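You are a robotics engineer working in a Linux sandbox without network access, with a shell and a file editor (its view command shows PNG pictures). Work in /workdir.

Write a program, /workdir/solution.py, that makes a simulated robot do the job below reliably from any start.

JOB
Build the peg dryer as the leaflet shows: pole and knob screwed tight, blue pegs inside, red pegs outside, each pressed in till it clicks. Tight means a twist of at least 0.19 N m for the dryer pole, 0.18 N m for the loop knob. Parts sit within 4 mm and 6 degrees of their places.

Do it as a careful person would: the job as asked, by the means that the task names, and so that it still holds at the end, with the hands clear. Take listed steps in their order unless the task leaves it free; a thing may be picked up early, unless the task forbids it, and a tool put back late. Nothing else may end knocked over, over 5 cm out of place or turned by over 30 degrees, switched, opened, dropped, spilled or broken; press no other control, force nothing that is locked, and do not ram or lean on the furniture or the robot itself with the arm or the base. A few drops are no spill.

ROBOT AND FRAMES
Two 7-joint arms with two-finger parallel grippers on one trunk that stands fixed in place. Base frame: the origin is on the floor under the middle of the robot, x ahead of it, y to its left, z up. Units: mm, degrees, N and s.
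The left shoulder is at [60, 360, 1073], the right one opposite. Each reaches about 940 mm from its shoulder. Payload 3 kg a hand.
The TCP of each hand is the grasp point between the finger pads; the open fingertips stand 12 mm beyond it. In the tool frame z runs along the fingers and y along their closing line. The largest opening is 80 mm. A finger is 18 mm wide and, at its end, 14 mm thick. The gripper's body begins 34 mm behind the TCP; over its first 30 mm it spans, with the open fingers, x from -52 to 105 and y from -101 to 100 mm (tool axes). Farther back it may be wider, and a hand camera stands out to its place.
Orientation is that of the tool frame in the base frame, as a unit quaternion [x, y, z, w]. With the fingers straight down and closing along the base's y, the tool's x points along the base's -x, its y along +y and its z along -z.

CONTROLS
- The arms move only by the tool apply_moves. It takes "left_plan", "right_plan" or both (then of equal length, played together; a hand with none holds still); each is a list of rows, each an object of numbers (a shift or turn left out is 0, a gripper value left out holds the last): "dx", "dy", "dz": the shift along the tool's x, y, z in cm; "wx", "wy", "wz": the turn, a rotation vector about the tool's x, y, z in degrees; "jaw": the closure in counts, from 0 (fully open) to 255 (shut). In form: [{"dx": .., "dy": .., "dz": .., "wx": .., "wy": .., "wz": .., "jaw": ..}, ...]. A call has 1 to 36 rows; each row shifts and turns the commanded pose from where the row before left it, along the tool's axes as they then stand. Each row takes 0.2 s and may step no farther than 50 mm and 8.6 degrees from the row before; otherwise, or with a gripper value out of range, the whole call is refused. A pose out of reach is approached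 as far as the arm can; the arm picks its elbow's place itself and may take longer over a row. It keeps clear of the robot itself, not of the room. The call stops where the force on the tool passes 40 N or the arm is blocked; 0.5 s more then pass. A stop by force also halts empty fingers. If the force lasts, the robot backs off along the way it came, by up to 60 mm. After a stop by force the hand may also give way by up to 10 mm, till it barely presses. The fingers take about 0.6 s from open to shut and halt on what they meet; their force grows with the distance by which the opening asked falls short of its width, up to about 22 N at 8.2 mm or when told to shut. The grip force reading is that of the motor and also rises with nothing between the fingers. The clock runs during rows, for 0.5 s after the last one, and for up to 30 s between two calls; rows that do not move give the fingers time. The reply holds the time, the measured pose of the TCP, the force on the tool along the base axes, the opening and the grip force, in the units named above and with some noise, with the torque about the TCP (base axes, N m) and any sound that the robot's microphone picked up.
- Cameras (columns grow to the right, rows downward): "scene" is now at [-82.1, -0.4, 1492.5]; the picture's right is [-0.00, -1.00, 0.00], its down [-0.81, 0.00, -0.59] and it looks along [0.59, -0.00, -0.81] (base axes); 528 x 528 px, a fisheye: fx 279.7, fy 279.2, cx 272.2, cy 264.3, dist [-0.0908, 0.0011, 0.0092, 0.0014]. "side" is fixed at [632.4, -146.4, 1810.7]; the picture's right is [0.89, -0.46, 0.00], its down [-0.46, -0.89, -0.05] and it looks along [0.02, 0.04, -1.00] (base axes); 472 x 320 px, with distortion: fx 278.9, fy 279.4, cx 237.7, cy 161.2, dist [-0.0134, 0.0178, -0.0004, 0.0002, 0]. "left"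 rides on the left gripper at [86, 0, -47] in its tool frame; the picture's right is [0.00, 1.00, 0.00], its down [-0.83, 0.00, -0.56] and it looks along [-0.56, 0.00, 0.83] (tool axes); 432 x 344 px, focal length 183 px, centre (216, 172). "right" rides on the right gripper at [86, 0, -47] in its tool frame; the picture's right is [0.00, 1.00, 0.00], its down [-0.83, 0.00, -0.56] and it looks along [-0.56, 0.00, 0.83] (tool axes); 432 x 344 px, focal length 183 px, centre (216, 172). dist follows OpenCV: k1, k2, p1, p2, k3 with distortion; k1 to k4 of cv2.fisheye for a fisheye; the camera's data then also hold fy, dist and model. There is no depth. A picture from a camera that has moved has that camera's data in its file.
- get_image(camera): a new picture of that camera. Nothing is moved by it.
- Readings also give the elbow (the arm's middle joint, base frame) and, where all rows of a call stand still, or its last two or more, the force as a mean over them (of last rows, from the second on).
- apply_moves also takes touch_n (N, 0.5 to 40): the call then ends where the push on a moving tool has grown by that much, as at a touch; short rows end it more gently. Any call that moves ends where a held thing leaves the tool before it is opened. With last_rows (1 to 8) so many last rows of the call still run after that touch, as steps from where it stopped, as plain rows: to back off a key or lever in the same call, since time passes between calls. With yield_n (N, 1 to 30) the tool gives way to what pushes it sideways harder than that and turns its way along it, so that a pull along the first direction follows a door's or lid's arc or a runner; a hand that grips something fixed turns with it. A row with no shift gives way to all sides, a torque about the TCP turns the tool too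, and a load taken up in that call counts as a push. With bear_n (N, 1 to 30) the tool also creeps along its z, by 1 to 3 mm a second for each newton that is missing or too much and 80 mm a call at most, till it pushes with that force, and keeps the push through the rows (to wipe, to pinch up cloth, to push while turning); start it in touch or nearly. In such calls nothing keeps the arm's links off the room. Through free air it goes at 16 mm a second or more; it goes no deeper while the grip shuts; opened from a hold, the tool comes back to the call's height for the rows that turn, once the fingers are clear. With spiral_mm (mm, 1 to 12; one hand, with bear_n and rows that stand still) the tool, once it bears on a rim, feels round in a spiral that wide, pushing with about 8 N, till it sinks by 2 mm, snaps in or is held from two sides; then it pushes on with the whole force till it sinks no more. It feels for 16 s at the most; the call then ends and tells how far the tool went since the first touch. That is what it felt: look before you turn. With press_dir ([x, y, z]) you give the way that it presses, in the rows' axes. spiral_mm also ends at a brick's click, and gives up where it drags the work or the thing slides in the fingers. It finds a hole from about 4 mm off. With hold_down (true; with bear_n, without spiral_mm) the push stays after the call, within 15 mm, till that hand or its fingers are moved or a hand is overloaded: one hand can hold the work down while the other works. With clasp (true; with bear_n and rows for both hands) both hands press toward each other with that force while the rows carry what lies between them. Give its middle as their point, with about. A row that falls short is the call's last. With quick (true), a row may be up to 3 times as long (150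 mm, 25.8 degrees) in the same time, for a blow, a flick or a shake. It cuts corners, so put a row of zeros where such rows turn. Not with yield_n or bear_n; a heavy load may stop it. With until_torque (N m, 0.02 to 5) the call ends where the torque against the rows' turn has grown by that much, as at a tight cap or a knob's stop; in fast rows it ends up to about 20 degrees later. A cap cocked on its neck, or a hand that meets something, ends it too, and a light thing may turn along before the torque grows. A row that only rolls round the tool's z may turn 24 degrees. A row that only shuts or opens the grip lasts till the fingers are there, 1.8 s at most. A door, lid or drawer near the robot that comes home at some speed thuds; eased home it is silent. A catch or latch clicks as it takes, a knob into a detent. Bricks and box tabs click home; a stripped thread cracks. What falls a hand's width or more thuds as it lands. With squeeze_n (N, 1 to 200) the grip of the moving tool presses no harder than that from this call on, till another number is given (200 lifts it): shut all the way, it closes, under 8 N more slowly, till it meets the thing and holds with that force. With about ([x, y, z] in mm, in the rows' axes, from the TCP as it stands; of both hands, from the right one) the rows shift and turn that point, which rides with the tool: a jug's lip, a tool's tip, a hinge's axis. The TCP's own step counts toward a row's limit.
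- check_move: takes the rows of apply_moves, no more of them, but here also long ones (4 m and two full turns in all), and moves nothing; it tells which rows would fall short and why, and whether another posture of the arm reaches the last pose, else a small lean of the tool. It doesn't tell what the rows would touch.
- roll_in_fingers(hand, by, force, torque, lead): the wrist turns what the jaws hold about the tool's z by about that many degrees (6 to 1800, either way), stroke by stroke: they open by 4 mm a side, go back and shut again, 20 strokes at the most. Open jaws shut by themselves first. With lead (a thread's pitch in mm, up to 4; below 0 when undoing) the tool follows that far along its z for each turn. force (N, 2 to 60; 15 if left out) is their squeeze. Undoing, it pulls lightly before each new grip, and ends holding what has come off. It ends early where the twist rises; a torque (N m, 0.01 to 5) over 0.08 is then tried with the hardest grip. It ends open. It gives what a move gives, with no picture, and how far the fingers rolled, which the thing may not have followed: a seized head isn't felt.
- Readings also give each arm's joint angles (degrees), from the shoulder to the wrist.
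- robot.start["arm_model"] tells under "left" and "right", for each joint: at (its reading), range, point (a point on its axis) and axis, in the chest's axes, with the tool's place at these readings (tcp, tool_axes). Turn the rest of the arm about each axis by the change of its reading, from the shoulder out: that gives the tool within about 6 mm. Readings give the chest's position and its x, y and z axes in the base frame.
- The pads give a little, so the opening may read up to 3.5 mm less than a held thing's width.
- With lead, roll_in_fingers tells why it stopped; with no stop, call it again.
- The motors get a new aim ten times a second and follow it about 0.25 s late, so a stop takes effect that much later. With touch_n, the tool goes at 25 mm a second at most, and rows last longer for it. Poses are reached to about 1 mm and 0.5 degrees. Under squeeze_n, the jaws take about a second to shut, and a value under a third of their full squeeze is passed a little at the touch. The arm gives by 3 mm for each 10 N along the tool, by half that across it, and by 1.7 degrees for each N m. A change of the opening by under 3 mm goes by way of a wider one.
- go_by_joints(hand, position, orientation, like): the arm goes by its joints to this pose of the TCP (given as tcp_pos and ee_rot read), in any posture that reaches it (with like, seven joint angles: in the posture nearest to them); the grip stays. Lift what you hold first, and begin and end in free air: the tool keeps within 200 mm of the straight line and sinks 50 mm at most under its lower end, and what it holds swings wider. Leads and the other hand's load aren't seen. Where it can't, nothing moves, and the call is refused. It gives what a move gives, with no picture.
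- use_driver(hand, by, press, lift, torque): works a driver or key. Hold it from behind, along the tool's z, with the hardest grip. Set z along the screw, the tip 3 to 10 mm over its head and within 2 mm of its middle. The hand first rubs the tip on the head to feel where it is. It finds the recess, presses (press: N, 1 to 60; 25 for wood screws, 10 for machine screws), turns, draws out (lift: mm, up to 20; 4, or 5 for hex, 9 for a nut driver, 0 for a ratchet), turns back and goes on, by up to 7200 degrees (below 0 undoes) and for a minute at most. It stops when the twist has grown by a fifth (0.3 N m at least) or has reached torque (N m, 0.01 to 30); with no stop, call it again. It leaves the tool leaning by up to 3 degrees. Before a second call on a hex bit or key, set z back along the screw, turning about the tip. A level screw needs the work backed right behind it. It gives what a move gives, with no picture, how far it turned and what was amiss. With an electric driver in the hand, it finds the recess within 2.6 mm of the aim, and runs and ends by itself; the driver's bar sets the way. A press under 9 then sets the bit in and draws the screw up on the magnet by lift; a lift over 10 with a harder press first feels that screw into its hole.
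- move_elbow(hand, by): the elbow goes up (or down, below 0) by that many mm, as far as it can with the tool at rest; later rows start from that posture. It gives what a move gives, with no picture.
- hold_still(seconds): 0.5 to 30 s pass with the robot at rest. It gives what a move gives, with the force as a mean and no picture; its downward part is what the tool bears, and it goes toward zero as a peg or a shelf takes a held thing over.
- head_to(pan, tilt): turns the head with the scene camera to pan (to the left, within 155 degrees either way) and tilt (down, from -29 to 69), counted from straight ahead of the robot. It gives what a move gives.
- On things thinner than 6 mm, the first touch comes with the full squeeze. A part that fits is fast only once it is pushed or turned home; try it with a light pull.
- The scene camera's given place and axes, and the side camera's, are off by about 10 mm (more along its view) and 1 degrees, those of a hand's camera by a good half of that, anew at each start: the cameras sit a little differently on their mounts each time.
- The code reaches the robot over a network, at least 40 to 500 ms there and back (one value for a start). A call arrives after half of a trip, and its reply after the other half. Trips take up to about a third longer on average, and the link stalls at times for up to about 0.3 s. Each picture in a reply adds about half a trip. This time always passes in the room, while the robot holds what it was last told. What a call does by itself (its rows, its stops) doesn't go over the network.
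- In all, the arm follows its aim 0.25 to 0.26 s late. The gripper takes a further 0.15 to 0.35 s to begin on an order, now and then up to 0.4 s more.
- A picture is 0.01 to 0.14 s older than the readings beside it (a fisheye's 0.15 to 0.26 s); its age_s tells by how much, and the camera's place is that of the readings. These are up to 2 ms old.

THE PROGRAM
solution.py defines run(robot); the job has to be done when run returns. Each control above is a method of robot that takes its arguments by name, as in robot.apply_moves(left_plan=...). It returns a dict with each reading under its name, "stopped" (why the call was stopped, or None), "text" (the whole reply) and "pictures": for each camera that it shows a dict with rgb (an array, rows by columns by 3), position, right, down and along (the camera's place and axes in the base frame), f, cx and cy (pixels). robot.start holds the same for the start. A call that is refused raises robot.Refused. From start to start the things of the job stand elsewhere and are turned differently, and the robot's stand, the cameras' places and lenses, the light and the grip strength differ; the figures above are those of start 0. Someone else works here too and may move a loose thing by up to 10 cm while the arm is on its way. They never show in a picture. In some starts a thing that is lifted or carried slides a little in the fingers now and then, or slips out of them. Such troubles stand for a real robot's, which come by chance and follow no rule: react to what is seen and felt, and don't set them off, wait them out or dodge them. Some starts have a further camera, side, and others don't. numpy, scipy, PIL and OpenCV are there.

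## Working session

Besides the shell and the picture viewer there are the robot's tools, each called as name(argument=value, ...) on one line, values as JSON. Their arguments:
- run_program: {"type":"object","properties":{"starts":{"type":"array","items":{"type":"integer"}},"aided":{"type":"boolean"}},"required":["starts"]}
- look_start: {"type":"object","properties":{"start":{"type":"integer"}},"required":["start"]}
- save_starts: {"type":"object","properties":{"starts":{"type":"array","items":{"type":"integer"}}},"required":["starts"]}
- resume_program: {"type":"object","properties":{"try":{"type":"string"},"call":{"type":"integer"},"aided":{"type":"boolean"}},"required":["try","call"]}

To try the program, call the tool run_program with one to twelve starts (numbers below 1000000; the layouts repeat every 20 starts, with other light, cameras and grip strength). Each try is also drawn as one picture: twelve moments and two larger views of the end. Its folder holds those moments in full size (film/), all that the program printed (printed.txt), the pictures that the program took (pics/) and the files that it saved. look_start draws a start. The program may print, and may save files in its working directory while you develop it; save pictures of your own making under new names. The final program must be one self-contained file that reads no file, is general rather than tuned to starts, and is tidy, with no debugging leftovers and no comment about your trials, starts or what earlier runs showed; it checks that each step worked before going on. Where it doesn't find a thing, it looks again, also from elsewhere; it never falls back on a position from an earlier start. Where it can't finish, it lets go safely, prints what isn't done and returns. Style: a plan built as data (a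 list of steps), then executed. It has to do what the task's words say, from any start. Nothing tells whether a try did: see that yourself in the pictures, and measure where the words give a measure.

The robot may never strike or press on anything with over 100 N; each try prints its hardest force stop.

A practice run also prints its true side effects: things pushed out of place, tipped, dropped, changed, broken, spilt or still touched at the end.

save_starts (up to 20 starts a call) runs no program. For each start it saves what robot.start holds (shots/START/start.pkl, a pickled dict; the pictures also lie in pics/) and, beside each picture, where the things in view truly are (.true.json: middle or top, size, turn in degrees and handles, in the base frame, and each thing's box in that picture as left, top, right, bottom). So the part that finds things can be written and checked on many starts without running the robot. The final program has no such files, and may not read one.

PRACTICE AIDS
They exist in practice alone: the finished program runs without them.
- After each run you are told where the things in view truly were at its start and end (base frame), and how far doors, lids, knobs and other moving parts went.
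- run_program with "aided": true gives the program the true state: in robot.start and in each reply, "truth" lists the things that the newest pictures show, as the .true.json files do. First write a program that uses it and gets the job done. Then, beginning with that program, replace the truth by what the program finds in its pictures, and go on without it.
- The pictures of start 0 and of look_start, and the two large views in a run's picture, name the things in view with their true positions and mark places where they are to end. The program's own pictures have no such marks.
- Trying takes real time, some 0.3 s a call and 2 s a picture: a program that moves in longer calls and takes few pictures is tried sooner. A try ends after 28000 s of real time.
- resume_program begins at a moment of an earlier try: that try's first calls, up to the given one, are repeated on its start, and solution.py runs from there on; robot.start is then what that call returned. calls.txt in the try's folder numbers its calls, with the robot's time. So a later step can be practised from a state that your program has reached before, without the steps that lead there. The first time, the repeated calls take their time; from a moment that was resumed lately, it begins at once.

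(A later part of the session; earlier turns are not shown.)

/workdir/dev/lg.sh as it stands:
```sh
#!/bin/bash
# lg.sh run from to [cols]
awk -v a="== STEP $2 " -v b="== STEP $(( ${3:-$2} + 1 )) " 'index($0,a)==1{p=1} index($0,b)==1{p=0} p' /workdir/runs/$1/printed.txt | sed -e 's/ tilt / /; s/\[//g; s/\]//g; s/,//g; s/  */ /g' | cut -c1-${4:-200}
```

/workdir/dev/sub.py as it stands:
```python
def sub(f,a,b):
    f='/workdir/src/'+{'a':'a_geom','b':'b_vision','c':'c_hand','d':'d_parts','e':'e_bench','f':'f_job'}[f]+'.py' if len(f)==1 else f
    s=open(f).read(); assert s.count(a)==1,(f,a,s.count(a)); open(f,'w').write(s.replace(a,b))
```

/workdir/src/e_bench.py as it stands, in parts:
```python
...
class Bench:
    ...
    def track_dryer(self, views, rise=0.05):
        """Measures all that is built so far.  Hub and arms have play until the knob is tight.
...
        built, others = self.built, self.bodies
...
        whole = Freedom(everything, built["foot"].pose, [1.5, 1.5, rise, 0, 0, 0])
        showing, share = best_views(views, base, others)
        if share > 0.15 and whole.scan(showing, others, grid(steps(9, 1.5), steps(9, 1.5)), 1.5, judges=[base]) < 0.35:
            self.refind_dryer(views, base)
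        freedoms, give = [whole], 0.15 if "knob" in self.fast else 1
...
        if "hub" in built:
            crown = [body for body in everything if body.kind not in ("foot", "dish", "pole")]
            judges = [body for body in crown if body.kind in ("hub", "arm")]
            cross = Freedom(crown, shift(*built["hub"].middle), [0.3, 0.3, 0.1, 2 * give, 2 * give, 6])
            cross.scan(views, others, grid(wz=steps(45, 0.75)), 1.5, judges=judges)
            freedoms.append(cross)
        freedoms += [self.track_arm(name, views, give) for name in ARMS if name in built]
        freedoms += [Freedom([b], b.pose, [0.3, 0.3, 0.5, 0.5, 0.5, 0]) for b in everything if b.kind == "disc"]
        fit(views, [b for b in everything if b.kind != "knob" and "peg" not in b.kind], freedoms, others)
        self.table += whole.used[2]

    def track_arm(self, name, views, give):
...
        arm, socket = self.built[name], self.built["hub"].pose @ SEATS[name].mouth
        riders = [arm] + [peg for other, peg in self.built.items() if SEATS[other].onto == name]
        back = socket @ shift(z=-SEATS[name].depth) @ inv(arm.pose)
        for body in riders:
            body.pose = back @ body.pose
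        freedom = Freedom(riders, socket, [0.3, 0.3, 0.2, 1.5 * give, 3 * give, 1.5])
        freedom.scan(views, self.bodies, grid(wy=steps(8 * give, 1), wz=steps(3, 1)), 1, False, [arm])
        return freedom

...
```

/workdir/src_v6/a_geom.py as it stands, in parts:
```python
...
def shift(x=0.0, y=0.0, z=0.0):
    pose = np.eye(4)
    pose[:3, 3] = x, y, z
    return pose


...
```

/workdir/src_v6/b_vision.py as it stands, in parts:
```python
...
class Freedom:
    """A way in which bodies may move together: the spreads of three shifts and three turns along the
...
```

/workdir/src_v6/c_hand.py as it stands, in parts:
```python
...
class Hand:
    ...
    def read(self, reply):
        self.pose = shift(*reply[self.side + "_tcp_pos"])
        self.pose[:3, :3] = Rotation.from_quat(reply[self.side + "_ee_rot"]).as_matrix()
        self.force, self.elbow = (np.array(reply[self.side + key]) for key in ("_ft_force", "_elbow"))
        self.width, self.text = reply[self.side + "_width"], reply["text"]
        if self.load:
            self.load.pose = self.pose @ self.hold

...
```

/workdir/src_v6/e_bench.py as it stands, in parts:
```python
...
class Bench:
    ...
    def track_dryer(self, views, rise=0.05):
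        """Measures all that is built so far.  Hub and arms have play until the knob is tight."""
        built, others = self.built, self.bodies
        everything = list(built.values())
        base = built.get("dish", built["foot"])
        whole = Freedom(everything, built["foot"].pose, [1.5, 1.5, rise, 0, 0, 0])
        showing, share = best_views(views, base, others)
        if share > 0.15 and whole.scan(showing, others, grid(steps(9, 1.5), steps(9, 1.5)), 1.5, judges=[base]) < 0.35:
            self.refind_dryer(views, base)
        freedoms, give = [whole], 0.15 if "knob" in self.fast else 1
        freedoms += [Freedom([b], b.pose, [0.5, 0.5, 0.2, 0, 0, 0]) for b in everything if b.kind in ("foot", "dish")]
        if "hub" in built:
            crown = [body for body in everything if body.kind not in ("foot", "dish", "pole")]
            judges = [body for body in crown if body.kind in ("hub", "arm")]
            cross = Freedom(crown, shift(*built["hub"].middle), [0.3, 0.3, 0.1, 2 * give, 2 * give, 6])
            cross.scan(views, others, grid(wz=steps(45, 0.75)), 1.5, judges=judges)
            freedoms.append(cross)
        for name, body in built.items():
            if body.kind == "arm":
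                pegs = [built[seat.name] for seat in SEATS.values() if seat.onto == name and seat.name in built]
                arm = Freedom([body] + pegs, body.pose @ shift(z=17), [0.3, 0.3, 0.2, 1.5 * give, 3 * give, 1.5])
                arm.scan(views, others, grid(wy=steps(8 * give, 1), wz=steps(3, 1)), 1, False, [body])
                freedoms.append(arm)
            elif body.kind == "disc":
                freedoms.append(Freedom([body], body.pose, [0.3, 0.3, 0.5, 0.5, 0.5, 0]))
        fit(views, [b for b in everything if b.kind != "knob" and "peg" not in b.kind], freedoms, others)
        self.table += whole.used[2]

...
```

```bash
cd /workdir; grep -n "track_arm" src/e_bench.py; cat > /tmp/e2.py <<'E'
exec(open('/workdir/dev/sub.py').read())
sub('e','''        """Measures all that is built so far.  Hub and arms have play until the knob is tight."""
        built, others = self.built, self.bodies
        everything = list(built.values())
        base = built.get("dish", built["foot"])
''','''        """Measures all that is built so far.  Hub and arms have play until the knob is tight.
        Foot, dish and arms start from their seats each time, so that errors don't add up while they are hidden."""
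        built, others = self.built, self.bodies
        everything, axis = list(built.values()), built.get("pole", built["foot"]).middle
        base, bottom = built.get("dish", built["foot"]), [b for b in everything if b.kind in ("foot", "dish")]
        for body in bottom:
            body.pose = shift(*(axis - body.middle)[:2]) @ body.pose
''')
sub('e','''        freedoms += [Freedom([b], b.pose, [0.5, 0.5, 0.2, 0, 0, 0]) for b in everything if b.kind in ("foot", "dish")]
''','''        freedoms += [Freedom([body], body.pose, [0.5, 0.5, 0.2, 0, 0, 0]) for body in bottom]
''')
sub('e','''        """Finds roughly how an arm hangs, and returns the freedom that is left to it and its pegs.
        It starts from the socket each time, so that errors don't add up while the arm is half hidden."""
''','''        """Finds roughly how an arm hangs in its socket, and returns the freedom that is left to it and its pegs."""
''')
E
python3 /tmp/e2.py; sed -n '/def track_dryer/,/def refind_dryer/p' src/e_bench.py; cat dev/build.py; cat dev/x_drop.py
```

```text
297:        freedoms += [self.track_arm(name, views, give) for name in ARMS if name in built]
302:    def track_arm(self, name, views, give):
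    def track_dryer(self, views, rise=0.05):
        """Measures all that is built so far.  Hub and arms have play until the knob is tight.
        Foot, dish and arms start from their seats each time, so that errors don't add up while they are hidden."""
        built, others = self.built, self.bodies
        everything, axis = list(built.values()), built.get("pole", built["foot"]).middle
        base, bottom = built.get("dish", built["foot"]), [b for b in everything if b.kind in ("foot", "dish")]
        for body in bottom:
            body.pose = shift(*(axis - body.middle)[:2]) @ body.pose
        whole = Freedom(everything, built["foot"].pose, [1.5, 1.5, rise, 0, 0, 0])
        showing, share = best_views(views, base, others)
        if share > 0.15 and whole.scan(showing, others, grid(steps(9, 1.5), steps(9, 1.5)), 1.5, judges=[base]) < 0.35:
            self.refind_dryer(views, base)
        freedoms, give = [whole], 0.15 if "knob" in self.fast else 1
        freedoms += [Freedom([body], body.pose, [0.5, 0.5, 0.2, 0, 0, 0]) for body in bottom]
        if "hub" in built:
            crown = [body for body in everything if body.kind not in ("foot", "dish", "pole")]
            judges = [body for body in crown if body.kind in ("hub", "arm")]
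            cross = Freedom(crown, shift(*built["hub"].middle), [0.3, 0.3, 0.1, 2 * give, 2 * give, 6])
            cross.scan(views, others, grid(wz=steps(45, 0.75)), 1.5, judges=judges)
            freedoms.append(cross)
        freedoms += [self.track_arm(name, views, give) for name in ARMS if name in built]
        freedoms += [Freedom([b], b.pose, [0.3, 0.3, 0.5, 0.5, 0.5, 0]) for b in everything if b.kind == "disc"]
        fit(views, [b for b in everything if b.kind != "knob" and "peg" not in b.kind], freedoms, others)
        self.table += whole.used[2]

    def track_arm(self, name, views, give):
        """Finds roughly how an arm hangs in its socket, and returns the freedom that is left to it and its pegs."""
        arm, socket = self.built[name], self.built["hub"].pose @ SEATS[name].mouth
        riders = [arm] + [peg for other, peg in self.built.items() if SEATS[other].onto == name]
        back = socket @ shift(z=-SEATS[name].depth) @ inv(arm.pose)
        for body in riders:
            body.pose = back @ body.pose
        freedom = Freedom(riders, socket, [0.3, 0.3, 0.2, 1.5 * give, 3 * give, 1.5])
        freedom.scan(views, self.bodies, grid(wy=steps(8 * give, 1), wz=steps(3, 1)), 1, False, [arm])
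        return freedom

    def refind_dryer(self, views, base):
"""build.py final | dev [stop=N] [resume=runs/NNN_startK:step] [extra=file]"""
import sys,glob,pickle,zlib,base64
src='\n\n\n'.join(open(f).read().strip('\n') for f in sorted(glob.glob('/workdir/src/[a-y]_*.py')))+'\n'
o=dict(a.split('=') for a in sys.argv[2:])
if sys.argv[1]=='dev':
    res=''
    if 'resume' in o:
        run,step=o['resume'].split(':'); d=pickle.load(open('%s/s%02d.pkl'%(run,int(step)),'rb'))
        st=pickle.load(open('/workdir/shots/0/start.pkl','rb')); st['pictures']={k:{'position':v['position']} for k,v in st['pictures'].items()}; d['start']=st
        res=base64.b64encode(zlib.compress(pickle.dumps(d))).decode(); print('resume at call',d['n'])
    src+='\n_STOP=%s\n_RESUME=%r\n'%(o.get('stop','None'),res)+open('/workdir/dev/wrap.py').read()
    if 'extra' in o: src+=open(o['extra']).read()
open('/workdir/solution.py','w').write(src); compile(src,'s','exec'); print(len(src.split('\n')),'lines')

# ---- injected drops: _DROPS maps a word of the kind to the chance that its first carry ends in a drop
_D = dict(rng=None, at=None, done=set())
_bring = Job.bring
def _newbring(job, seat):
    if _D['rng'] is None: _D['rng'] = np.random.default_rng(int(abs(job.hand.offset.sum()) * 1e6) % 100000)
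    if seat.name not in _D['done']:
        _D['done'].add(seat.name)
        if _D['rng'].random() < _DROPS.get(seat.kind.split()[-1], 0): _D['at'] = _D['rng'].random()
    return _bring(job, seat)
Job.bring = _newbring
_play = Hand.play
def _newplay(hand, rows, poses, **o):
    if _D['at'] is None or not hand.load: return _play(hand, rows, poses, **o)
    k = max(0, int(_D['at'] * (len(rows) - 2)) - 2); _D['at'] = None
    rows, poses = [dict(r) for r in rows[:k + 3]], poses[:k + 4]
    rows[k]['jaw'] = int(255 * (1 - min(80, hand.width + 12) / 80))
    print('!!!! INJECTED DROP', hand.load.kind, 'row', k, 'at', place_of(poses[-2]))
    hand.load = None
    _play(hand, rows, poses)
    hand.path().jaw(0).run()
    raise Trouble('the part slipped out of the fingers')
Hand.play = _newplay
_attempt2 = attempt
def attempt(job, robot, step):
    ok = _attempt2(job, robot, step)
    if not ok and 'peg' in step.title:
        print('!!!! STEP FAILED, going on'); job.hand.load = None
        return True
    return ok
```

```bash
cd /workdir; (echo "_DROPS = dict(foot=0, dish=0, pole=0, hub=0, arm=0.3, disc=0.3, knob=0.3, peg=0.25)"; cat dev/x_drop.py) > /tmp/x.py; python3 dev/build.py dev extra=/tmp/x.py; df -h /workdir | tail -1
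```

```text
2146 lines
/dev/vda        252G  2.7G   79G   4% /
```

run_program(starts=[28,29,30,31], aided=true)

```text
start 28: the program ran to its end; ended at 1058 s after 425 calls; force stops 0; side effects: none; picture: runs/026_start28/film.png
truly, at the start (base frame, mm): weighted foot middle [750.0, -16.0, 767.0], turned -89.0 degrees; drip dish middle [815.0, -240.0, 758.0], turned -89.0 degrees; square hub middle [616.0, 145.0, 760.0], turned -89.0 degrees; lock disc middle [614.0, 240.0, 753.0], turned -89.0 degrees; dryer arm middle [700.0, 263.0, 766.0], turned -89.0 degrees; dryer arm middle [752.0, 264.0, 766.0], turned -89.0 degrees; dryer arm middle [804.0, 265.0, 766.0], turned -89.0 degrees; dryer arm middle [856.0, 266.0, 766.0], turned -89.0 degrees; dryer pole middle [829.0, -390.0, 855.0], turned -89.0 degrees; loop knob middle [612.0, 330.0, 770.0], turned -89.0 degrees; fork peg middle [620.0, -352.0, 790.0], turned -89.0 degrees; fork peg middle [665.0, -351.0, 790.0], turned -89.0 degrees; fork peg middle [618.0, -262.0, 790.0], turned -89.0 degrees; fork peg middle [662.0, -216.0, 790.0], turned -89.0 degrees; fork peg middle [619.0, -307.0, 790.0], turned -89.0 degrees; fork peg middle [664.0, -306.0, 790.0], turned -89.0 degrees
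truly, at the end (base frame, mm): weighted foot middle [656.0, -29.0, 767.0], turned -97.0 degrees; drip dish middle [656.0, -29.0, 772.0], turned -95.0 degrees; square hub middle [656.0, -29.0, 922.0], turned -118.0 degrees; lock disc middle [656.0, -29.0, 949.0], turned -96.0 degrees; dryer arm middle [721.0, -64.0, 931.0], turned -28.0 degrees; dryer arm middle [591.0, 4.0, 931.0], turned 153.0 degrees; dryer arm middle [691.0, 35.0, 930.0], turned 61.0 degrees; dryer arm middle [622.0, -94.0, 931.0], turned -118.0 degrees; dryer pole middle [656.0, -29.0, 870.0], turned -63.0 degrees; loop knob middle [656.0, -29.0, 975.0], turned 6.0 degrees; fork peg middle [622.0, -94.0, 924.0], turned -117.0 degrees; fork peg middle [601.0, -135.0, 924.0], turned -86.0 degrees; fork peg middle [591.0, 4.0, 924.0], turned -117.0 degrees; fork peg middle [762.0, -85.0, 924.0], turned -87.0 degrees; fork peg middle [691.0, 35.0, 924.0], turned -117.0 degrees; fork peg middle [714.0, 75.0, 924.0], turned -102.0 degrees
': 1.0, 'dish': 0.73, 'pole': 0.0, 'hub': 1.0, 'arm': 0.0, 'disc': 0.86} ft[656.3 -29.2] pe[656.4 -28.9] hb[656.4 -30.  911.3 -27.9   0.4] (est-true [ 0.5  0.1 -0.4] tilt 0) YAWS foot -97.0 hub -118.0 pole -63.0 knob 6.0
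done: press in the red peg on arm 3
== STEP 27 press in the red peg on arm 4 (call 414, t 1030, cpu 277)
    plan 0.0s None
    plan 0.0s red peg [ 666. -351.  790.] tilt 0 right cost 0 width 20 yaw 90 lean 0
  #415 t1034 R15 [668.2, -350.8, 885.9] yaw 90 tilt 0.2 F [0.0, 0.0, 0.2] T [0.0, 0.0, -0.02] w 35.6 q7 -83 sw -7 
  #416 look right
    locate red peg moved 0.99 scores 1.0 1.0 any 0.8 supports [0.78, 0.78] [ 666.44 -351.25  757.15   -0.  ] (est-true [ 0.4 -0.3  0.1] tilt 0)
  #417 t1038 R15 [664.9, -351.6, 826.4] yaw 90 tilt 0.2 F [0.6, 0.3, 0.0] T [-0.01, 0.03, 0.01] w 35.6 q7 -81 sw -8 
  #418 look right
    locate red peg moved 0.33 scores 0.88 0.88 any 0.9 supports [0.64, 0.59] [ 666.2  -351.05  757.03   -0.  ] (est-true [ 0.2 -0.   0. ] tilt 0)
  #419 t1041 R10 [665.8, -352.5, 895.2] yaw 90 tilt 0.3 F [0.5, 0.2, -0.9] T [0.02, 0.0, -0.02] w 18.4 q7 -83 sw -6 
  #420 t1044 R13 [602.0, -134.6, 1040.0] yaw 92 tilt 0.3 F [-0.4, 0.7, 0.0] T [0.02, 0.02, 0.01] w 18.4 q7 -66 sw -4 
  #421 look right
    load True scores 0.74 0.74 supports [0.57, 0.6] [-1.58  0.86  1.46]  hold-anchor [-0.13  0.04  0.07  0.24  0.7  -0.  ] (est-true [ 0.3 -0.5  0.5] tilt 0) 0.3s
    dryer 0.3s table 748.89 {'foot': 0.6, 'dish': 0.61, 'pole': 0.93, 'hub': 0.74, 'arm': 0.94, 'disc': 0.94} ft[656.6 -29.7] pe[656.4 -28.8] hb[656.5 -29.6 911.3 -28.2   0.3] (est-true [ 0.5  0.2 -0.4] tilt 0) YAWS foot -97.0 hub -118.0 pole -63.0 knob 6.0
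  #422 t1052 R31 TOUCH [600.7, -135.4, 960.2] yaw 92 tilt 0.7 F [-0.8, -1.1, 1.3] T [-0.07, 0.03, -0.01] w 18.4 q7 -65 sw -6 >> heard: snap
    lowered red peg off [-1.01  0.47 -0.16]
  #423 t1054 R7 [600.1, -135.2, 1020.6] yaw 92 tilt 0.7 F [0.3, -0.1, -0.5] T [0.0, 0.02, 0.01] w 36.7 q7 -67 sw -5 
  #424 look right
    dryer 0.3s table 748.89 {'foot': 0.58, 'dish': 0.58, 'pole': 0.91, 'hub': 0.72, 'arm': 0.94, 'disc': 0.8} ft[656.6 -29.5] pe[656.4 -28.7] hb[656.6 -29.2 911.4 -28.    0.3] (est-true [ 0.5  0.3 -0.4] tilt 0) YAWS foot -97.0 hub -118.0 pole -63.0 knob 6.0
done: press in the red peg on arm 4
== STEP 28 take the hands away (call 424, t 1054, cpu 279)
  #425 t1058 R14 [472.2, -398.4, 1048.1] yaw -0 tilt 0.3 F [0.6, -0.1, -0.3] T [0.02, 0.01, 0.04] w 36.7 q7 -10 sw 5 
done: take the hands away
== END t 1058 cpu 279

start 29: the program ran to its end; ended at 1372 s after 476 calls; force stops 0; side effects: none; picture: runs/026_start29/film.png
truly, at the start (base frame, mm): weighted foot middle [759.0, -17.0, 767.0], turned -89.0 degrees; drip dish middle [825.0, -241.0, 758.0], turned -89.0 degrees; square hub middle [625.0, 144.0, 760.0], turned -89.0 degrees; lock disc middle [623.0, 239.0, 753.0], turned -89.0 degrees; dryer arm middle [709.0, 262.0, 766.0], turned -89.0 degrees; dryer arm middle [761.0, 263.0, 766.0], turned -89.0 degrees; dryer arm middle [813.0, 264.0, 766.0], turned -89.0 degrees; dryer arm middle [865.0, 266.0, 766.0], turned -89.0 degrees; dryer pole middle [839.0, -390.0, 855.0], turned -89.0 degrees; loop knob middle [620.0, 329.0, 770.0], turned -89.0 degrees; fork peg middle [631.0, -353.0, 790.0], turned -89.0 degrees; fork peg middle [676.0, -352.0, 790.0], turned -89.0 degrees; fork peg middle [628.0, -263.0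, 790.0], turned -89.0 degrees; fork peg middle [672.0, -217.0, 790.0], turned -89.0 degrees; fork peg middle [629.0, -308.0, 790.0], turned -89.0 degrees; fork peg middle [674.0, -307.0, 790.0], turned -89.0 degrees
truly, at the end (base frame, mm): weighted foot middle [665.0, -31.0, 767.0], turned -92.0 degrees; drip dish middle [665.0, -32.0, 772.0], turned -91.0 degrees; square hub middle [664.0, -32.0, 922.0], turned -118.0 degrees; lock disc middle [665.0, -31.0, 949.0], turned -97.0 degrees; dryer arm middle [728.0, -67.0, 931.0], turned -29.0 degrees; dryer arm middle [599.0, 3.0, 931.0], turned 152.0 degrees; dryer arm middle [699.0, 33.0, 931.0], turned 62.0 degrees; dryer arm middle [630.0, -96.0, 931.0], turned -118.0 degrees; dryer pole middle [665.0, -31.0, 870.0], turned -58.0 degrees; loop knob middle [665.0, -31.0, 975.0], turned 5.0 degrees; fork peg middle [630.0, -96.0, 924.0], turned -116.0 degrees; fork peg middle [608.0, -137.0, 924.0], turned -86.0 degrees; fork peg middle [599.0, 3.0, 924.0], turned -85.0 degrees; fork peg middle [769.0, -89.0, 924.0], turned -87.0 degrees; fork peg middle [699.0, 33.0, 924.0], turned -116.0 degrees; fork peg middle [721.0, 74.0, 924.0], turned -132.0 degrees
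6, 'dish': 0.76, 'pole': 0.0, 'hub': 1.0, 'arm': 0.0, 'disc': 0.94} ft[664.6 -32.1] pe[664.7 -31.9] hb[664.3 -32.3 911.6 -28.    0.2] (est-true [-0.3 -0.9 -0.7] tilt 0) YAWS foot -92.0 hub -118.0 pole -58.0 knob 5.0
done: press in the red peg on arm 3
== STEP 27 press in the red peg on arm 4 (call 465, t 1340, cpu 422)
    plan 0.0s None
    plan 0.0s red peg [ 676. -352.  791.] tilt 0 right cost 0 width 20 yaw 90 lean 0
  #466 t1345 R14 [675.0, -352.7, 887.9] yaw 90 tilt 0.3 F [-0.2, 0.0, 0.5] T [-0.04, -0.02, 0.0] w 35.6 q7 -82 sw -9 
  #467 look right
    locate red peg moved 0.40 scores 1.0 1.0 any 0.82 supports [0.85, 0.85] [ 675.39 -352.25  757.96    0.  ] (est-true [ 0.4 -0.2  1. ] tilt 0)
  #468 t1350 R16 [675.7, -352.7, 827.2] yaw 90 tilt 0.3 F [-0.6, 0.2, -0.4] T [-0.04, -0.01, -0.02] w 35.6 q7 -80 sw -10 
  #469 look right
    locate red peg moved 0.74 scores 0.96 0.96 any 0.89 supports [0.71, 0.71] [ 675.56 -352.96  757.88    0.  ] (est-true [ 0.6 -1.   0.9] tilt 0)
  #470 t1353 R10 [674.8, -352.9, 897.4] yaw 90 tilt 0.3 F [0.2, 0.1, -0.1] T [0.0, -0.02, -0.05] w 18.1 q7 -82 sw -10 
  #471 t1357 R13 [608.3, -136.1, 1039.3] yaw 92 tilt 0.2 F [0.2, 0.8, -0.6] T [-0.03, -0.02, 0.02] w 18.1 q7 -66 sw -6 
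  #472 look right
    load True scores 0.7 0.71 supports [0.48, 0.62] [-2.12  0.97  1.04] SLID hold-anchor [-0.  0.  0. -0.  0.  0.] (est-true [ 0.5  0.  -0.1] tilt 0) 0.2s
    dryer 0.3s table 748.63 {'foot': 0.62, 'dish': 0.7, 'pole': 0.92, 'hub': 0.86, 'arm': 0.93, 'disc': 0.9} ft[664.9 -31.9] pe[664.7 -31.7] hb[664.3 -32.  911.6 -27.9   0.1] (est-true [-0.3 -0.7 -0.7] tilt 0) YAWS foot -92.0 hub -118.0 pole -58.0 knob 5.0
  #473 t1364 R31 TOUCH [608.2, -138.2, 960.3] yaw 92 tilt 1.1 F [-0.5, 0.4, 1.7] T [0.05, -0.05, 0.03] w 18.1 q7 -64 sw -8 >> heard: snap
    lowered red peg off [ 0.84  0.21 -1.55]
  #474 t1367 R8 [607.5, -139.4, 1019.9] yaw 92 tilt 1.1 F [-1.6, 0.0, -1.1] T [0.0, 0.04, -0.02] w 36.3 q7 -66 sw -5 
  #475 look right
    dryer 0.3s table 748.63 {'foot': 0.8, 'dish': 0.66, 'pole': 0.95, 'hub': 0.81, 'arm': 0.91, 'disc': 0.88} ft[664.9 -32. ] pe[664.7 -31.6] hb[664.3 -31.9 911.5 -27.8   0.2] (est-true [-0.3 -0.6 -0.7] tilt 0) YAWS foot -92.0 hub -118.0 pole -58.0 knob 5.0
done: press in the red peg on arm 4
== STEP 28 take the hands away (call 475, t 1367, cpu 424)
  #476 t1371 R14 [469.6, -399.7, 1049.9] yaw -0 tilt 0.3 F [0.0, -0.6, 0.0] T [-0.04, -0.02, 0.01] w 36.3 q7 -11 sw 6 
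done: take the hands away
== END t 1371 cpu 424

start 30: the program ran to its end; ended at 1100 s after 402 calls; force stops 0; side effects: none; picture: runs/026_start30/film.png
truly, at the start (base frame, mm): weighted foot middle [755.0, -25.0, 767.0], turned -89.0 degrees; drip dish middle [817.0, -249.0, 758.0], turned -89.0 degrees; square hub middle [623.0, 139.0, 760.0], turned -89.0 degrees; lock disc middle [622.0, 234.0, 753.0], turned -89.0 degrees; dryer arm middle [709.0, 255.0, 766.0], turned -89.0 degrees; dryer arm middle [761.0, 255.0, 766.0], turned -89.0 degrees; dryer arm middle [813.0, 256.0, 766.0], turned -89.0 degrees; dryer arm middle [865.0, 256.0, 766.0], turned -89.0 degrees; dryer pole middle [828.0, -399.0, 855.0], turned -89.0 degrees; loop knob middle [622.0, 324.0, 770.0], turned -89.0 degrees; fork peg middle [620.0, -359.0, 790.0], turned -89.0 degrees; fork peg middle [665.0, -358.0, 790.0], turned -89.0 degrees; fork peg middle [619.0, -269.0, 790.0], turned -89.0 degrees; fork peg middle [664.0, -223.0, 790.0], turned -89.0 degrees; fork peg middle [620.0, -314.0, 790.0], turned -89.0 degrees; fork peg middle [665.0, -313.0, 790.0], turned -89.0 degrees
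truly, at the end (base frame, mm): weighted foot middle [661.0, -34.0, 767.0], turned -91.0 degrees; drip dish middle [662.0, -33.0, 772.0], turned -90.0 degrees; square hub middle [661.0, -34.0, 922.0], turned -117.0 degrees; lock disc middle [661.0, -33.0, 949.0], turned -96.0 degrees; dryer arm middle [727.0, -67.0, 931.0], turned -27.0 degrees; dryer arm middle [597.0, -1.0, 930.0], turned 153.0 degrees; dryer arm middle [695.0, 31.0, 930.0], turned 63.0 degrees; dryer arm middle [629.0, -100.0, 930.0], turned -116.0 degrees; dryer pole middle [661.0, -34.0, 870.0], turned -59.0 degrees; loop knob middle [661.0, -34.0, 975.0], turned -11.0 degrees; fork peg middle [629.0, -100.0, 924.0], turned -116.0 degrees; fork peg middle [608.0, -141.0, 924.0], turned -86.0 degrees; fork peg middle [597.0, -1.0, 924.0], turned -117.0 degrees; fork peg middle [768.0, -88.0, 924.0], turned -131.0 degrees; fork peg middle [695.0, 31.0, 924.0], turned -116.0 degrees; fork peg middle [716.0, 72.0, 924.0], turned -132.0 degrees
h': 0.83, 'pole': 0.0, 'hub': 0.85, 'arm': 0.0, 'disc': 0.7} ft[661.6 -33.5] pe[661.6 -33.4] hb[661.9 -34.1 911.2 -26.7   0.2] (est-true [ 0.6  0.6 -0.4] tilt 0) YAWS foot -91.0 hub -117.0 pole -59.0 knob -11.0
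done: press in the red peg on arm 3
== STEP 27 press in the red peg on arm 4 (call 391, t 1068, cpu 259)
    plan 0.0s None
    plan 0.0s red peg [ 665. -358.  790.] tilt 0 right cost 0 width 20 yaw 90 lean 0
  #392 t1073 R15 [665.8, -357.2, 885.4] yaw 90 tilt 0.1 F [-0.4, 0.2, 0.5] T [-0.01, -0.01, -0.03] w 36.1 q7 -84 sw -6 
  #393 look right
    locate red peg moved 0.64 scores 1.0 1.0 any 0.82 supports [0.89, 0.89] [ 665.63 -358.08  756.77   -0.  ] (est-true [ 0.6 -0.1 -0.2] tilt 0)
  #394 t1078 R14 [665.3, -357.9, 825.4] yaw 90 tilt 0.1 F [-0.8, 0.0, 0.4] T [0.04, 0.01, -0.05] w 36.1 q7 -82 sw -7 
  #395 look right
    locate red peg moved 0.32 scores 0.82 0.82 any 0.89 supports [0.74, 0.74] [ 665.34 -357.98  756.69   -0.  ] (est-true [ 0.3  0.  -0.3] tilt 0)
  #396 t1081 R10 [664.7, -357.7, 895.0] yaw 90 tilt 0.1 F [0.4, 0.7, -0.4] T [0.02, -0.04, -0.01] w 18.5 q7 -84 sw -7 
  #397 t1085 R13 [607.6, -140.8, 1038.7] yaw 93 tilt 0.1 F [-0.1, -0.5, 0.0] T [-0.02, 0.0, 0.01] w 18.4 q7 -68 sw -5 
  #398 look right
    load True scores 0.74 0.73 supports [0.42, 0.59] [-1.99  1.01  1.32] SLID hold-anchor [-0.  0.  0.  0.  0.  0.] (est-true [ 0.3  1.3 -1.1] tilt 0) 0.3s
    dryer 0.3s table 748.45 {'foot': 0.57, 'dish': 0.5, 'pole': 0.82, 'hub': 0.59, 'arm': 0.92, 'disc': 0.72} ft[661.7 -34.8] pe[661.6 -33.9] hb[662.  -34.2 911.2 -26.9   0.2] (est-true [ 0.6  0.1 -0.4] tilt 0) YAWS foot -91.0 hub -117.0 pole -59.0 knob -11.0
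  #399 t1092 R31 TOUCH [608.4, -141.6, 958.6] yaw 94 tilt 1.3 F [1.0, 2.5, 0.2] T [-0.03, 0.0, 0.05] w 18.5 q7 -68 sw -6 >> heard: snap
    lowered red peg off [ 0.29  0.58 -1.54]
  #400 t1095 R7 [607.3, -143.7, 1019.0] yaw 93 tilt 1.3 F [-0.3, -0.8, -0.6] T [-0.02, -0.02, -0.04] w 35.8 q7 -70 sw -5 
  #401 look right
    dryer 0.3s table 748.44 {'foot': 0.81, 'dish': 0.43, 'pole': 0.68, 'hub': 0.57, 'arm': 0.9, 'disc': 0.79} ft[662.5 -32.4] pe[661.8 -33.2] hb[662.  -33.4 911.2 -26.6   0.6] (est-true [ 0.8  0.8 -0.4] tilt 0) YAWS foot -91.0 hub -117.0 pole -59.0 knob -11.0
done: press in the red peg on arm 4
== STEP 28 take the hands away (call 401, t 1095, cpu 261)
  #402 t1100 R14 [469.9, -401.3, 1048.1] yaw -0 tilt 0.3 F [-2.7, -0.4, 0.7] T [-0.03, -0.03, 0.0] w 35.8 q7 -10 sw 5 
done: take the hands away
== END t 1100 cpu 261

start 31: the program ran to its end; ended at 2097 s after 944 calls; force stops 0; side effects: none; picture: runs/026_start31/film.png
truly, at the start (base frame, mm): weighted foot middle [764.0, -22.0, 767.0], turned -90.0 degrees; drip dish middle [824.0, -247.0, 758.0], turned -90.0 degrees; square hub middle [634.0, 143.0, 760.0], turned -90.0 degrees; lock disc middle [635.0, 238.0, 753.0], turned -90.0 degrees; dryer arm middle [722.0, 258.0, 766.0], turned -90.0 degrees; dryer arm middle [774.0, 258.0, 766.0], turned -90.0 degrees; dryer arm middle [826.0, 258.0, 766.0], turned -90.0 degrees; dryer arm middle [878.0, 258.0, 766.0], turned -90.0 degrees; dryer pole middle [834.0, -397.0, 855.0], turned -90.0 degrees; loop knob middle [635.0, 328.0, 770.0], turned -90.0 degrees; fork peg middle [626.0, -355.0, 790.0], turned -90.0 degrees; fork peg middle [671.0, -355.0, 790.0], turned -90.0 degrees; fork peg middle [627.0, -265.0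, 790.0], turned -90.0 degrees; fork peg middle [672.0, -220.0, 790.0], turned -90.0 degrees; fork peg middle [626.0, -310.0, 790.0], turned -90.0 degrees; fork peg middle [671.0, -310.0, 790.0], turned -90.0 degrees
truly, at the end (base frame, mm): weighted foot middle [661.0, -28.0, 767.0], turned -91.0 degrees; drip dish middle [662.0, -28.0, 772.0], turned -89.0 degrees; square hub middle [661.0, -28.0, 922.0], turned -116.0 degrees; lock disc middle [658.0, 59.0, 776.0], turned -175.0 degrees; dryer arm middle [727.0, -61.0, 928.0], turned -26.0 degrees; dryer arm middle [596.0, 5.0, 928.0], turned 154.0 degrees; dryer arm middle [694.0, 38.0, 928.0], turned 64.0 degrees; dryer arm middle [629.0, -94.0, 928.0], turned -116.0 degrees; dryer pole middle [661.0, -28.0, 870.0], turned -56.0 degrees; loop knob middle [635.0, 328.0, 770.0], turned -90.0 degrees; fork peg middle [626.0, -355.0, 790.0], turned -90.0 degrees; fork peg middle [671.0, -355.0, 790.0], turned -90.0 degrees; fork peg middle [627.0, -265.0, 790.0], turned -90.0 degrees; fork peg middle [672.0, -220.0, 790.0], turned -90.0 degrees; fork peg middle [627.0, -310.0, 790.0], turned -90.0 degrees; fork peg middle [672.0, -310.0, 790.0], turned -90.0 degrees
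w 6.6 q7 -100 sw -15 
  #930 t2058 R36 [676.9, -46.7, 975.7] yaw 120 tilt 0.3 F [-0.9, 0.4, -13.6] T [-0.03, 0.04, 0.0] w 6.6 q7 -85 sw -13 
  #931 t2060 R5 [660.9, -27.7, 975.0] yaw 120 tilt 0.3 F [-0.4, 0.2, -13.4] T [-0.01, 0.02, 0.01] w 6.6 q7 -83 sw -14 
  #932 t2063 R9 TOUCH [661.0, -27.3, 968.0] yaw 120 tilt 0.2 F [-0.1, 0.5, -10.5] T [-0.03, -0.05, -0.03] w 6.6 q7 -83 sw -15 
  #933 t2066 R8 [660.6, -27.6, 1027.5] yaw 120 tilt 0.2 F [0.2, 0.1, -0.5] T [0.02, -0.02, 0.01] w 23.9 q7 -84 sw -13 
  #934 t2070 R19 [641.2, -20.4, 1026.6] yaw -16 tilt 0.2 F [-0.9, -0.3, -0.3] T [-0.01, 0.03, -0.01] w 79.9 q7 48 sw -2 
  #935 look right
  #936 t2074 R15 [651.2, -64.2, 1021.5] yaw 74 tilt 9.9 F [0.6, -1.0, -0.2] T [-0.02, 0.04, 0.01] w 79.9 q7 -49 sw -7 
  #937 look right
  #938 t2078 R16 [683.5, -28.4, 1026.1] yaw 174 tilt 0.3 F [-1.0, 0.7, -0.6] T [-0.02, -0.01, -0.02] w 79.9 q7 -136 sw -19 
  #939 look right
    dryer 0.8s table 748.79 {'foot': 0.86, 'dish': 0.75, 'pole': 0.87, 'hub': 0.84, 'arm': 0.95} ft[661.1 -27.7] pe[661.2 -27.6] hb[661.4 -27.9 912.  -26.2   0.3] (est-true [ 0.2  0.4 -0.7] tilt 0) YAWS foot -91.0 hub -116.0 pole -56.0 knob -90.0
    dryer 0.8s table 748.81 {'foot': 0.87, 'dish': 0.77, 'pole': 0.86, 'hub': 0.84, 'arm': 0.95} ft[661.  -27.7] pe[661.1 -27.6] hb[661.4 -27.9 912.  -26.2   0.2] (est-true [ 0.1  0.4 -0.6] tilt 0) YAWS foot -91.0 hub -116.0 pole -56.0 knob -90.0
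    carried dryer to [660. -30.] [661.05 -27.71 768.06]
  #940 t2085 R24 [471.7, -400.2, 1048.6] yaw 0 tilt 0.0 F [1.3, 0.0, 0.5] T [-0.01, 0.01, 0.01] w 79.9 q7 -10 sw 6 
    plan 0.2s disc [612. -42. 842.] tilt 45 left cost 24 width 54 yaw 19 lean 69
  #941 t2090 L18 [573.8, -93.7, 871.5] yaw 19 tilt 68.7 F [0.4, -0.2, 0.2] T [-0.03, -0.02, -0.02] w 70.2 q7 103 sw 14 
  #942 look left
lay the disc on: the disc is no longer where it was
  #943 t2093 L10 [549.6, -122.3, 884.4] yaw 19 tilt 68.7 F [-0.5, -0.2, -0.6] T [0.02, 0.0, 0.0] w 80.0 q7 102 sw 15 
  #944 t2097 L16 [468.8, 400.8, 1049.0] yaw 0 tilt 0.2 F [0.0, -0.5, 0.5] T [-0.02, -0.01, 0.0] w 80.0 q7 1 sw 8 
Not done: lay the disc on; start the knob on its thread; screw the knob down; tighten the knob; measure the arms; press in the blue peg on arm 1; press in the blue peg on arm 2; press in the blue peg on arm 3; press in the blue peg on arm 4; press in the red peg on arm 1; press in the red peg on arm 2; press in the red peg on arm 3; press in the red peg on arm 4; take the hands away
== END t 2097 cpu 352
```

```bash
cd /workdir; for n in 28 29 30 31; do echo "=== $n"; grep -v '^ ' runs/026_start$n/printed.txt | grep -v '^done\|^== STEP' | cut -c1-160 | head -30; done; bash dev/lg.sh 026_start31 15 15 170 | grep -v 'look \|^ #\|dryer 0' | head -120
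```

```text
=== 28
put the hub on: the hub does not go into its place
!!!! INJECTED DROP arm row 4 at [718.03 217.31 878.45]
put arm 2 in: the part slipped out of the fingers
!!!! INJECTED DROP knob row 5 at [623.78 235.03 882.59]
start the knob on its thread: the part slipped out of the fingers
== END t 1058 cpu 279
=== 29
put the hub on: the part slipped out of the fingers
put arm 3 in: the fingers met something on the way to the arm
put arm 3 in: the arm is no longer where it was
!!!! INJECTED DROP blue peg row 3 at [ 703.81 -153.49  982.24]
press in the blue peg on arm 1: the part slipped out of the fingers
!!!! INJECTED DROP red peg row 0 at [ 674.31 -307.32  944.8 ]
press in the red peg on arm 3: the part slipped out of the fingers
== END t 1371 cpu 424
=== 30
!!!! INJECTED DROP arm row 16 at [685.1   13.77 979.31]
put arm 3 in: the part slipped out of the fingers
put arm 4 in: the arm is no longer where it was
!!!! INJECTED DROP red peg row 1 at [ 668.34 -287.33  939.1 ]
press in the red peg on arm 3: the part slipped out of the fingers
== END t 1100 cpu 261
=== 31
put arm 3 in: the arm is no longer where it was
!!!! INJECTED DROP disc row 11 at [651.9   49.85 980.95]
lay the disc on: the part slipped out of the fingers
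lay the disc on: the disc is no longer where it was
lay the disc on: no disc is to be seen where it can be gripped
lay the disc on: no disc is to be seen where it can be gripped
lay the disc on: no disc is to be seen where it can be gripped
lay the disc on: the disc is no longer where it was
lay the disc on: no disc is to be seen where it can be gripped
lay the disc on: the disc is no longer where it was
lay the disc on: no disc is to be seen where it can be gripped
lay the disc on: the disc is no longer where it was
Not done: lay the disc on; start the knob on its thread; screw the knob down; tighten the knob; measure the arms; press in the blue peg on arm 1; press in the b
== END t 2097 cpu 352
== STEP 15 lay the disc on (call 204 t 512 cpu 177)
 plan 0.0s None
 plan 0.1s disc 634. 238. 753. 0 left cost 0 width 54 yaw -120 lean 0
 locate disc moved 0.17 scores 1.0 1.0 any 0.96 supports 0.87 0.87 634.38 238.07 748.57 -0. (est-true -0.6 0.1 0.1 0)
 locate disc moved 0.31 scores 1.0 1.0 any 0.96 supports 0.66 0.66 634.65 238.18 748.65 -0. (est-true -0.3 0.2 0.2 0)
!!!! INJECTED DROP disc row 11 at 651.9 49.85 980.95
lay the disc on: the part slipped out of the fingers
 search disc 0.4s '0.92@53983943' '0.29@63231943' '0.25@593-35943' '0.17@607-50933'
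 search disc 0.1s '0.21@53763943'
 identify 0.6s 0.60 nothing
 search disc 0.6s '0.55@66454763' '0.36@66960753' '0.27@63356943' '0.24@62736943' '0.15@64625943' '0.14@68087753' '0.14@68893753'
 search disc 0.1s 
 identify 0.1s 0.60 nothing
 search disc 0.6s '0.70@58418943' '0.29@64419933' '0.21@606-46943' '0.11@606-94763' '0.09@560-20943' '0.08@620-108763' '0.06@570-28933'
 search disc 0.3s '0.16@570-33943' '0.15@573-33933' '0.11@56526943'
 identify 1.6s 0.60 nothing
 search disc 0.4s '0.62@573-31943' '0.54@573-27933' '0.13@73056943' '0.08@68256753' '0.05@68154763' '0.00@795-60753' '0.00@780-50753'
 search disc 0.4s '0.16@62236933' '0.16@5603943' '0.15@567-61943' '0.13@568-48933' '0.11@574-63933' '0.11@606-42933' '0.10@62328943'
 identify 3.3s 0.60 nothing
 search disc 0.7s '0.65@66660763' '0.64@67470753' '0.55@67081763' '0.50@68477753' '0.37@683107753' '0.36@68396753' '0.27@68424763'
 search disc 0.1s '0.34@66363763' '0.17@63035943' '0.09@73661943'
 polish 0.84 free disc 664. 53. 766. 54 (est-true 5.9 -6. -9.6 tilt 90)
 identify 0.4s 0.84 disc 664. 53. 766. 54 (est-true 5.9 -6. -9.6 tilt 90)
 plan 1.2s None
 plan 1.2s None
 carried dryer to 800. -190. 799.74 -188.9 767.34
 plan 0.5s disc 664. 53. 766. 54 right cost 36 width 54 yaw 71 lean 24
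lay the disc on: the disc is no longer where it was
 carried dryer to 660. -30. 659.33 -31.67 767.42
 search disc 0.4s '0.93@53685943' '0.27@63331943' '0.26@599-40943' '0.19@608-52933' '0.17@699-114753'
 search disc 0.2s '0.29@63440943' '0.24@53963943' '0.22@63425943'
 identify 1.3s 0.60 nothing
 search disc 0.6s '0.37@66858753' '0.31@64825943' '0.27@63356943' '0.25@62737943' '0.11@69093753' '0.00@8500753' '0.00@8405753'
 search disc 0.7s '0.28@64419933' '0.19@604-45943' '0.13@613-47943' '0.08@606-101763' '0.07@556-18943' '0.06@606-105753' '0.05@568-27933'
 search disc 0.4s '0.62@571-31943' '0.53@572-27933' '0.13@73055943' '0.00@778-55753' '0.00@795-60753'
 search disc 0.4s '0.15@62036933' '0.14@5635943' '0.13@571-47933' '0.13@565-61943' '0.11@574-63933' '0.10@62030943'
 identify 2.7s 0.60 nothing
 search disc 0.6s '0.63@67470753' '0.62@66762763' '0.44@68477753' '0.36@683107753' '0.35@68595753' '0.25@598-47943' '0.15@656104753'
 search disc 0.1s '0.22@62847943' '0.13@59233943' '0.00@740105943'
 identify 0.3s 0.60 nothing
 search disc 0.9s '0.56@64658753' '0.55@64456763' '0.36@777-46943' '0.28@670-109943' '0.27@63562753' '0.25@63656763' '0.20@549-1943'
 search disc 0.7s '0.91@578-43943' '0.79@66696763' '0.77@671118753' '0.64@581-43933' '0.50@666138753' '0.34@66177763' '0.21@66557753'
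 search disc 0.4s '0.14@566-13943' '0.13@564-74943' '0.13@609-50943' '0.11@569-76933' '-0.00@570-20753'
 identify 2.3s 0.60 nothing
 search disc 0.0s '0.18@63553943'
 identify 0.1s 0.60 nothing
 search disc 0.5s '0.57@566-8943' '0.37@68748763' '0.28@614-156943' '0.00@570-140943' '0.00@750150753' '0.00@775-90753' '0.00@795-100753'
 search disc 0.3s '0.14@5586943' '0.12@564-61933' '0.11@564-31933'
 identify 1.5s 0.60 nothing
 plan 0.0s None
 plan 0.0s None
lay the disc on: no disc is to be seen where it can be gripped
 search disc 0.4s '0.91@53584943' '0.26@62934943' '0.25@595-37943' '0.20@608-52933' '0.10@699-115753'
 search disc 0.2s '0.29@63440943' '0.23@53965943' '0.23@63425943'
 identify 1.5s 0.60 nothing
 search disc 0.6s '0.37@66858753' '0.30@64825943' '0.25@63354943' '0.24@62735943' '0.14@68488753' '0.00@8450753' '0.00@8355753'
 search disc 0.7s '0.25@64419933' '0.22@606-46943' '0.14@634-114763' '0.10@601-95763' '0.08@570-28933' '0.08@560-20943' '0.07@625-108763'
 search disc 0.5s '0.63@66345763' '0.60@571-31943' '0.57@576-33933' '0.11@73053943' '0.09@68356753' '0.07@68154763' '0.00@785-60753'
 search disc 0.1s '0.22@723-16943'
 identify 0.3s 0.60 nothing
 search disc 0.5s '0.15@62036933' '0.15@567-61943' '0.14@5635943' '0.12@570-47933' '0.12@570-61933' '0.10@62030943'
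 identify 3.2s 0.60 nothing
 search disc 0.6s '0.64@67470753' '0.58@66661763' '0.44@68477753' '0.38@67586763' '0.37@68595753' '0.36@683107753' '0.25@600-45943'
 search disc 0.1s '0.21@63047943' '0.14@59034943' '0.00@736104943'
 identify 0.4s 0.60 nothing
 search disc 0.9s '0.57@64658753' '0.53@64456763' '0.39@5462943' '0.34@778-46943' '0.30@670-108943' '0.27@783-38943' '0.24@63362753'
 search disc 0.8s '0.91@578-43943' '0.78@66696763' '0.77@671118753' '0.76@583-43933' '0.61@66386763' '0.40@670144753' '0.23@66558753'
 search disc 0.4s '0.15@568-15943' '0.14@609-50943' '0.13@564-74943' '0.10@569-78933' '-0.00@570-20753'
 identify 2.5s 0.60 nothing
 search disc 0.1s '0.18@63753943'
 identify 0.2s 0.60 nothing
 search disc 0.5s '0.63@568-10943' '0.30@69148763' '0.29@614-156943' '0.00@59035753' '0.00@750150753' '0.00@810-30753' '0.00@775-90753'
 search disc 0.3s '0.13@5629943' '0.11@567-31933' '0.11@564-61933' '0.07@576-85943'
 identify 2.0s 0.60 nothing
 plan 0.0s None
 plan 0.0s None
lay the disc on: no disc is to be seen where it can be gripped
 search disc 0.4s '0.90@53784943' '0.27@62734943' '0.24@593-35943' '0.18@608-52933' '0.11@704-114753'
 search disc 0.2s '0.28@63438943' '0.22@54065943' '0.22@63325943'
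 identify 1.5s 0.60 nothing
 search disc 0.7s '0.37@63615933' '0.36@66959753' '0.26@63250943' '0.24@62835943' '0.14@68488753' '0.00@8450753' '0.00@8355753'
 search disc 0.7s '0.20@604-45943' '0.11@620-105763' '0.10@560-20943' '0.09@570-28933' '0.08@606-99763' '0.04@604-104753' '0.03@636-115763'
 search disc 0.4s '0.61@573-33943' '0.60@66145763' '0.56@578-33933' '0.31@588-61933' '0.11@73053943' '0.00@790-55753' '0.00@778-55753'
 search disc 0.5s '0.21@61936943' '0.14@568-61943' '0.14@5645943' '0.14@62236933' '0.13@568-50933' '0.13@571-63933'
 identify 3.2s 0.60 nothing
 search disc 0.1s '0.25@731-5943'
 identify 0.3s 0.60 nothing
 search disc 0.6s '0.65@67470753' '0.65@66662763' '0.47@680104753' '0.43@68477753' '0.37@68595753' '0.36@67586763' '0.26@594-54943'
 search disc 0.1s '0.22@62848943' '0.13@59034943' '0.00@735105943'
 identify 0.3s 0.60 nothing
 search disc 1.0s '0.56@64658753' '0.54@64456763' '0.40@549-3943' '0.34@779-48943' '0.34@670-108943' '0.28@782-36943' '0.25@63656763'
 search disc 0.8s '0.90@578-43943' '0.78@66696763' '0.71@581-43933' '0.71@671120753' '0.43@670144753' '0.34@66177763' '0.22@66661753'
 search disc 0.4s '0.15@565-13943' '0.14@606-51943' '0.13@564-73943' '0.12@567-76933' '0.09@574-31933' '-0.00@570-20753'
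 identify 2.8s 0.60 nothing
 search disc 0.0s '0.18@63753943'
 identify 0.1s 0.60 nothing
 search disc 0.5s '0.62@568-8943' '0.40@69047763' '0.30@614-156943' '0.00@750145753' '0.00@775-95753' '0.00@790-100753' '0.00@805-30753'
 search disc 0.3s '0.12@564-61933' '0.12@5609943' '0.11@565-31933'
 identify 1.5s 0.60 nothing
 plan 0.0s None
 plan 0.0s None
lay the disc on: no disc is to be seen where it can be gripped
 search disc 0.4s '0.90@53584943' '0.26@62734943' '0.24@595-37943' '0.17@608-52933' '0.13@699-115753'
 search disc 0.2s '0.29@63440943' '0.22@63425943' '0.21@53565943'
 identify 1.4s 0.60 nothing
 search disc 0.7s '0.38@66858753' '0.26@63354943' '0.24@62733943' '0.15@64825943' '0.13@68488753' '0.03@719-16763' '0.00@870-10753'
 search disc 0.7s '0.26@606-46943' '0.11@555-18943' '0.11@601-96763' '0.09@628-110763' '0.08@570-28933' '0.05@606-105753' '0.02@697-114753'
 search disc 0.4s '0.64@573-31943' '0.59@578-33933' '0.13@73153943' '0.09@68945763' '0.08@68258753' '0.00@785-60753' '0.00@778-55753'
 search disc 0.5s '0.16@5611943' '0.15@62236933' '0.14@567-61943' '0.12@568-50933' '0.11@575-63933' '0.11@63127943'
 identify 3.1s 0.60 nothing
 search disc 0.5s '0.62@66762763' '0.56@66966753' '0.48@68376753' '0.47@682104753' '0.36@68595753' '0.25@600-45943' '0.13@661109753'
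 search disc 0.1s '0.37@66563763' '0.20@62441943' '0.00@74161943'
 polish 0.83 free disc 664. 53. 767. 54 (est-true 5.7 -6. -9.3 tilt 90)
 identify 0.4s 0.83 disc 664. 53. 767. 54 (est-true 5.7 -6. -9.3 tilt 90)
 plan 1.3s None
 plan 1.3s None
 carried dryer to 800. -190. 800.01 -190.28 767.69
 plan 0.5s disc 664. 53. 767. 54 right cost 36 width 54 yaw 71 lean 24
lay the disc on: the disc is no longer where it was
 carried dryer to 660. -30. 657.54 -28.42 767.93
```

```bash
cd /workdir; bash dev/lg.sh 026_start31 15 15 120 | grep -n 'look \|identify\|carried\|lay the' | sed -n 1,60p | awk '{printf "%s | ", $0} END{print ""}' | cut -c1-2500; ls runs/026_start31/film
```

```text
1:== STEP 15 lay the disc on (call 204 t 512 cpu 177) | 5: #206 look left | 8: #208 look left | 14:lay the disc on: the part slipped out of the fingers | 17: #214 look left | 19: #216 look left | 21: #218 look left | 25: #220 look left | 27: #222 look left | 30: #224 look left | 32: #226 look left | 34: #228 look left | 36: #230 look left | 38: identify 0.6s 0.60 nothing | 40: #232 look left | 42: #234 look left | 45: #236 look left | 47: #238 look left | 49: #240 look left | 51: identify 0.1s 0.60 nothing | 53: #242 look left | 55: #244 look left | 58: #246 look left | 60: #248 look left | 62: #250 look left | 64: #252 look left | 66: identify 1.6s 0.60 nothing | 68: #254 look left | 70: #256 look left | 73: #258 look left | 75: #260 look left | 77: #262 look left | 79: #264 look left | 81: identify 3.3s 0.60 nothing | 84: #267 look right | 86: #269 look right | 89: #271 look right | 92: identify 0.4s 0.84 disc 664. 53. 766. 54 (est-true 5.9 -6. -9.6 tilt 90) | 96: #273 look right | 98: #275 look right | 100: #277 look right | 105: #280 look right | 108: #282 look right | 117: #290 look right |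 119: #292 look right | 121: #294 look right | 124: carried dryer to 800. -190. 799.74 -188.9 767.34 | 127: #296 look right | 128:lay the disc on: the disc is no longer where it was | 131: #299 look right | 133: #301 look right | 135: #303 look right | 139: #305 look right | 142: #307 look right | 151: #315 look right | 153: #317 look right | 155: #319 look right | 158: carried dryer to 660. -30. 659.33 -31.67 767.42 | 161: #322 look left | 163: #324 look left | 
00_0s.png
01_73s.png
02_111s.png
03_188s.png
04_303s.png
05_520s.png
06_722s.png
07_997s.png
08_1229s.png
09_1516s.png
10_1777s.png
11_2097s.png
```

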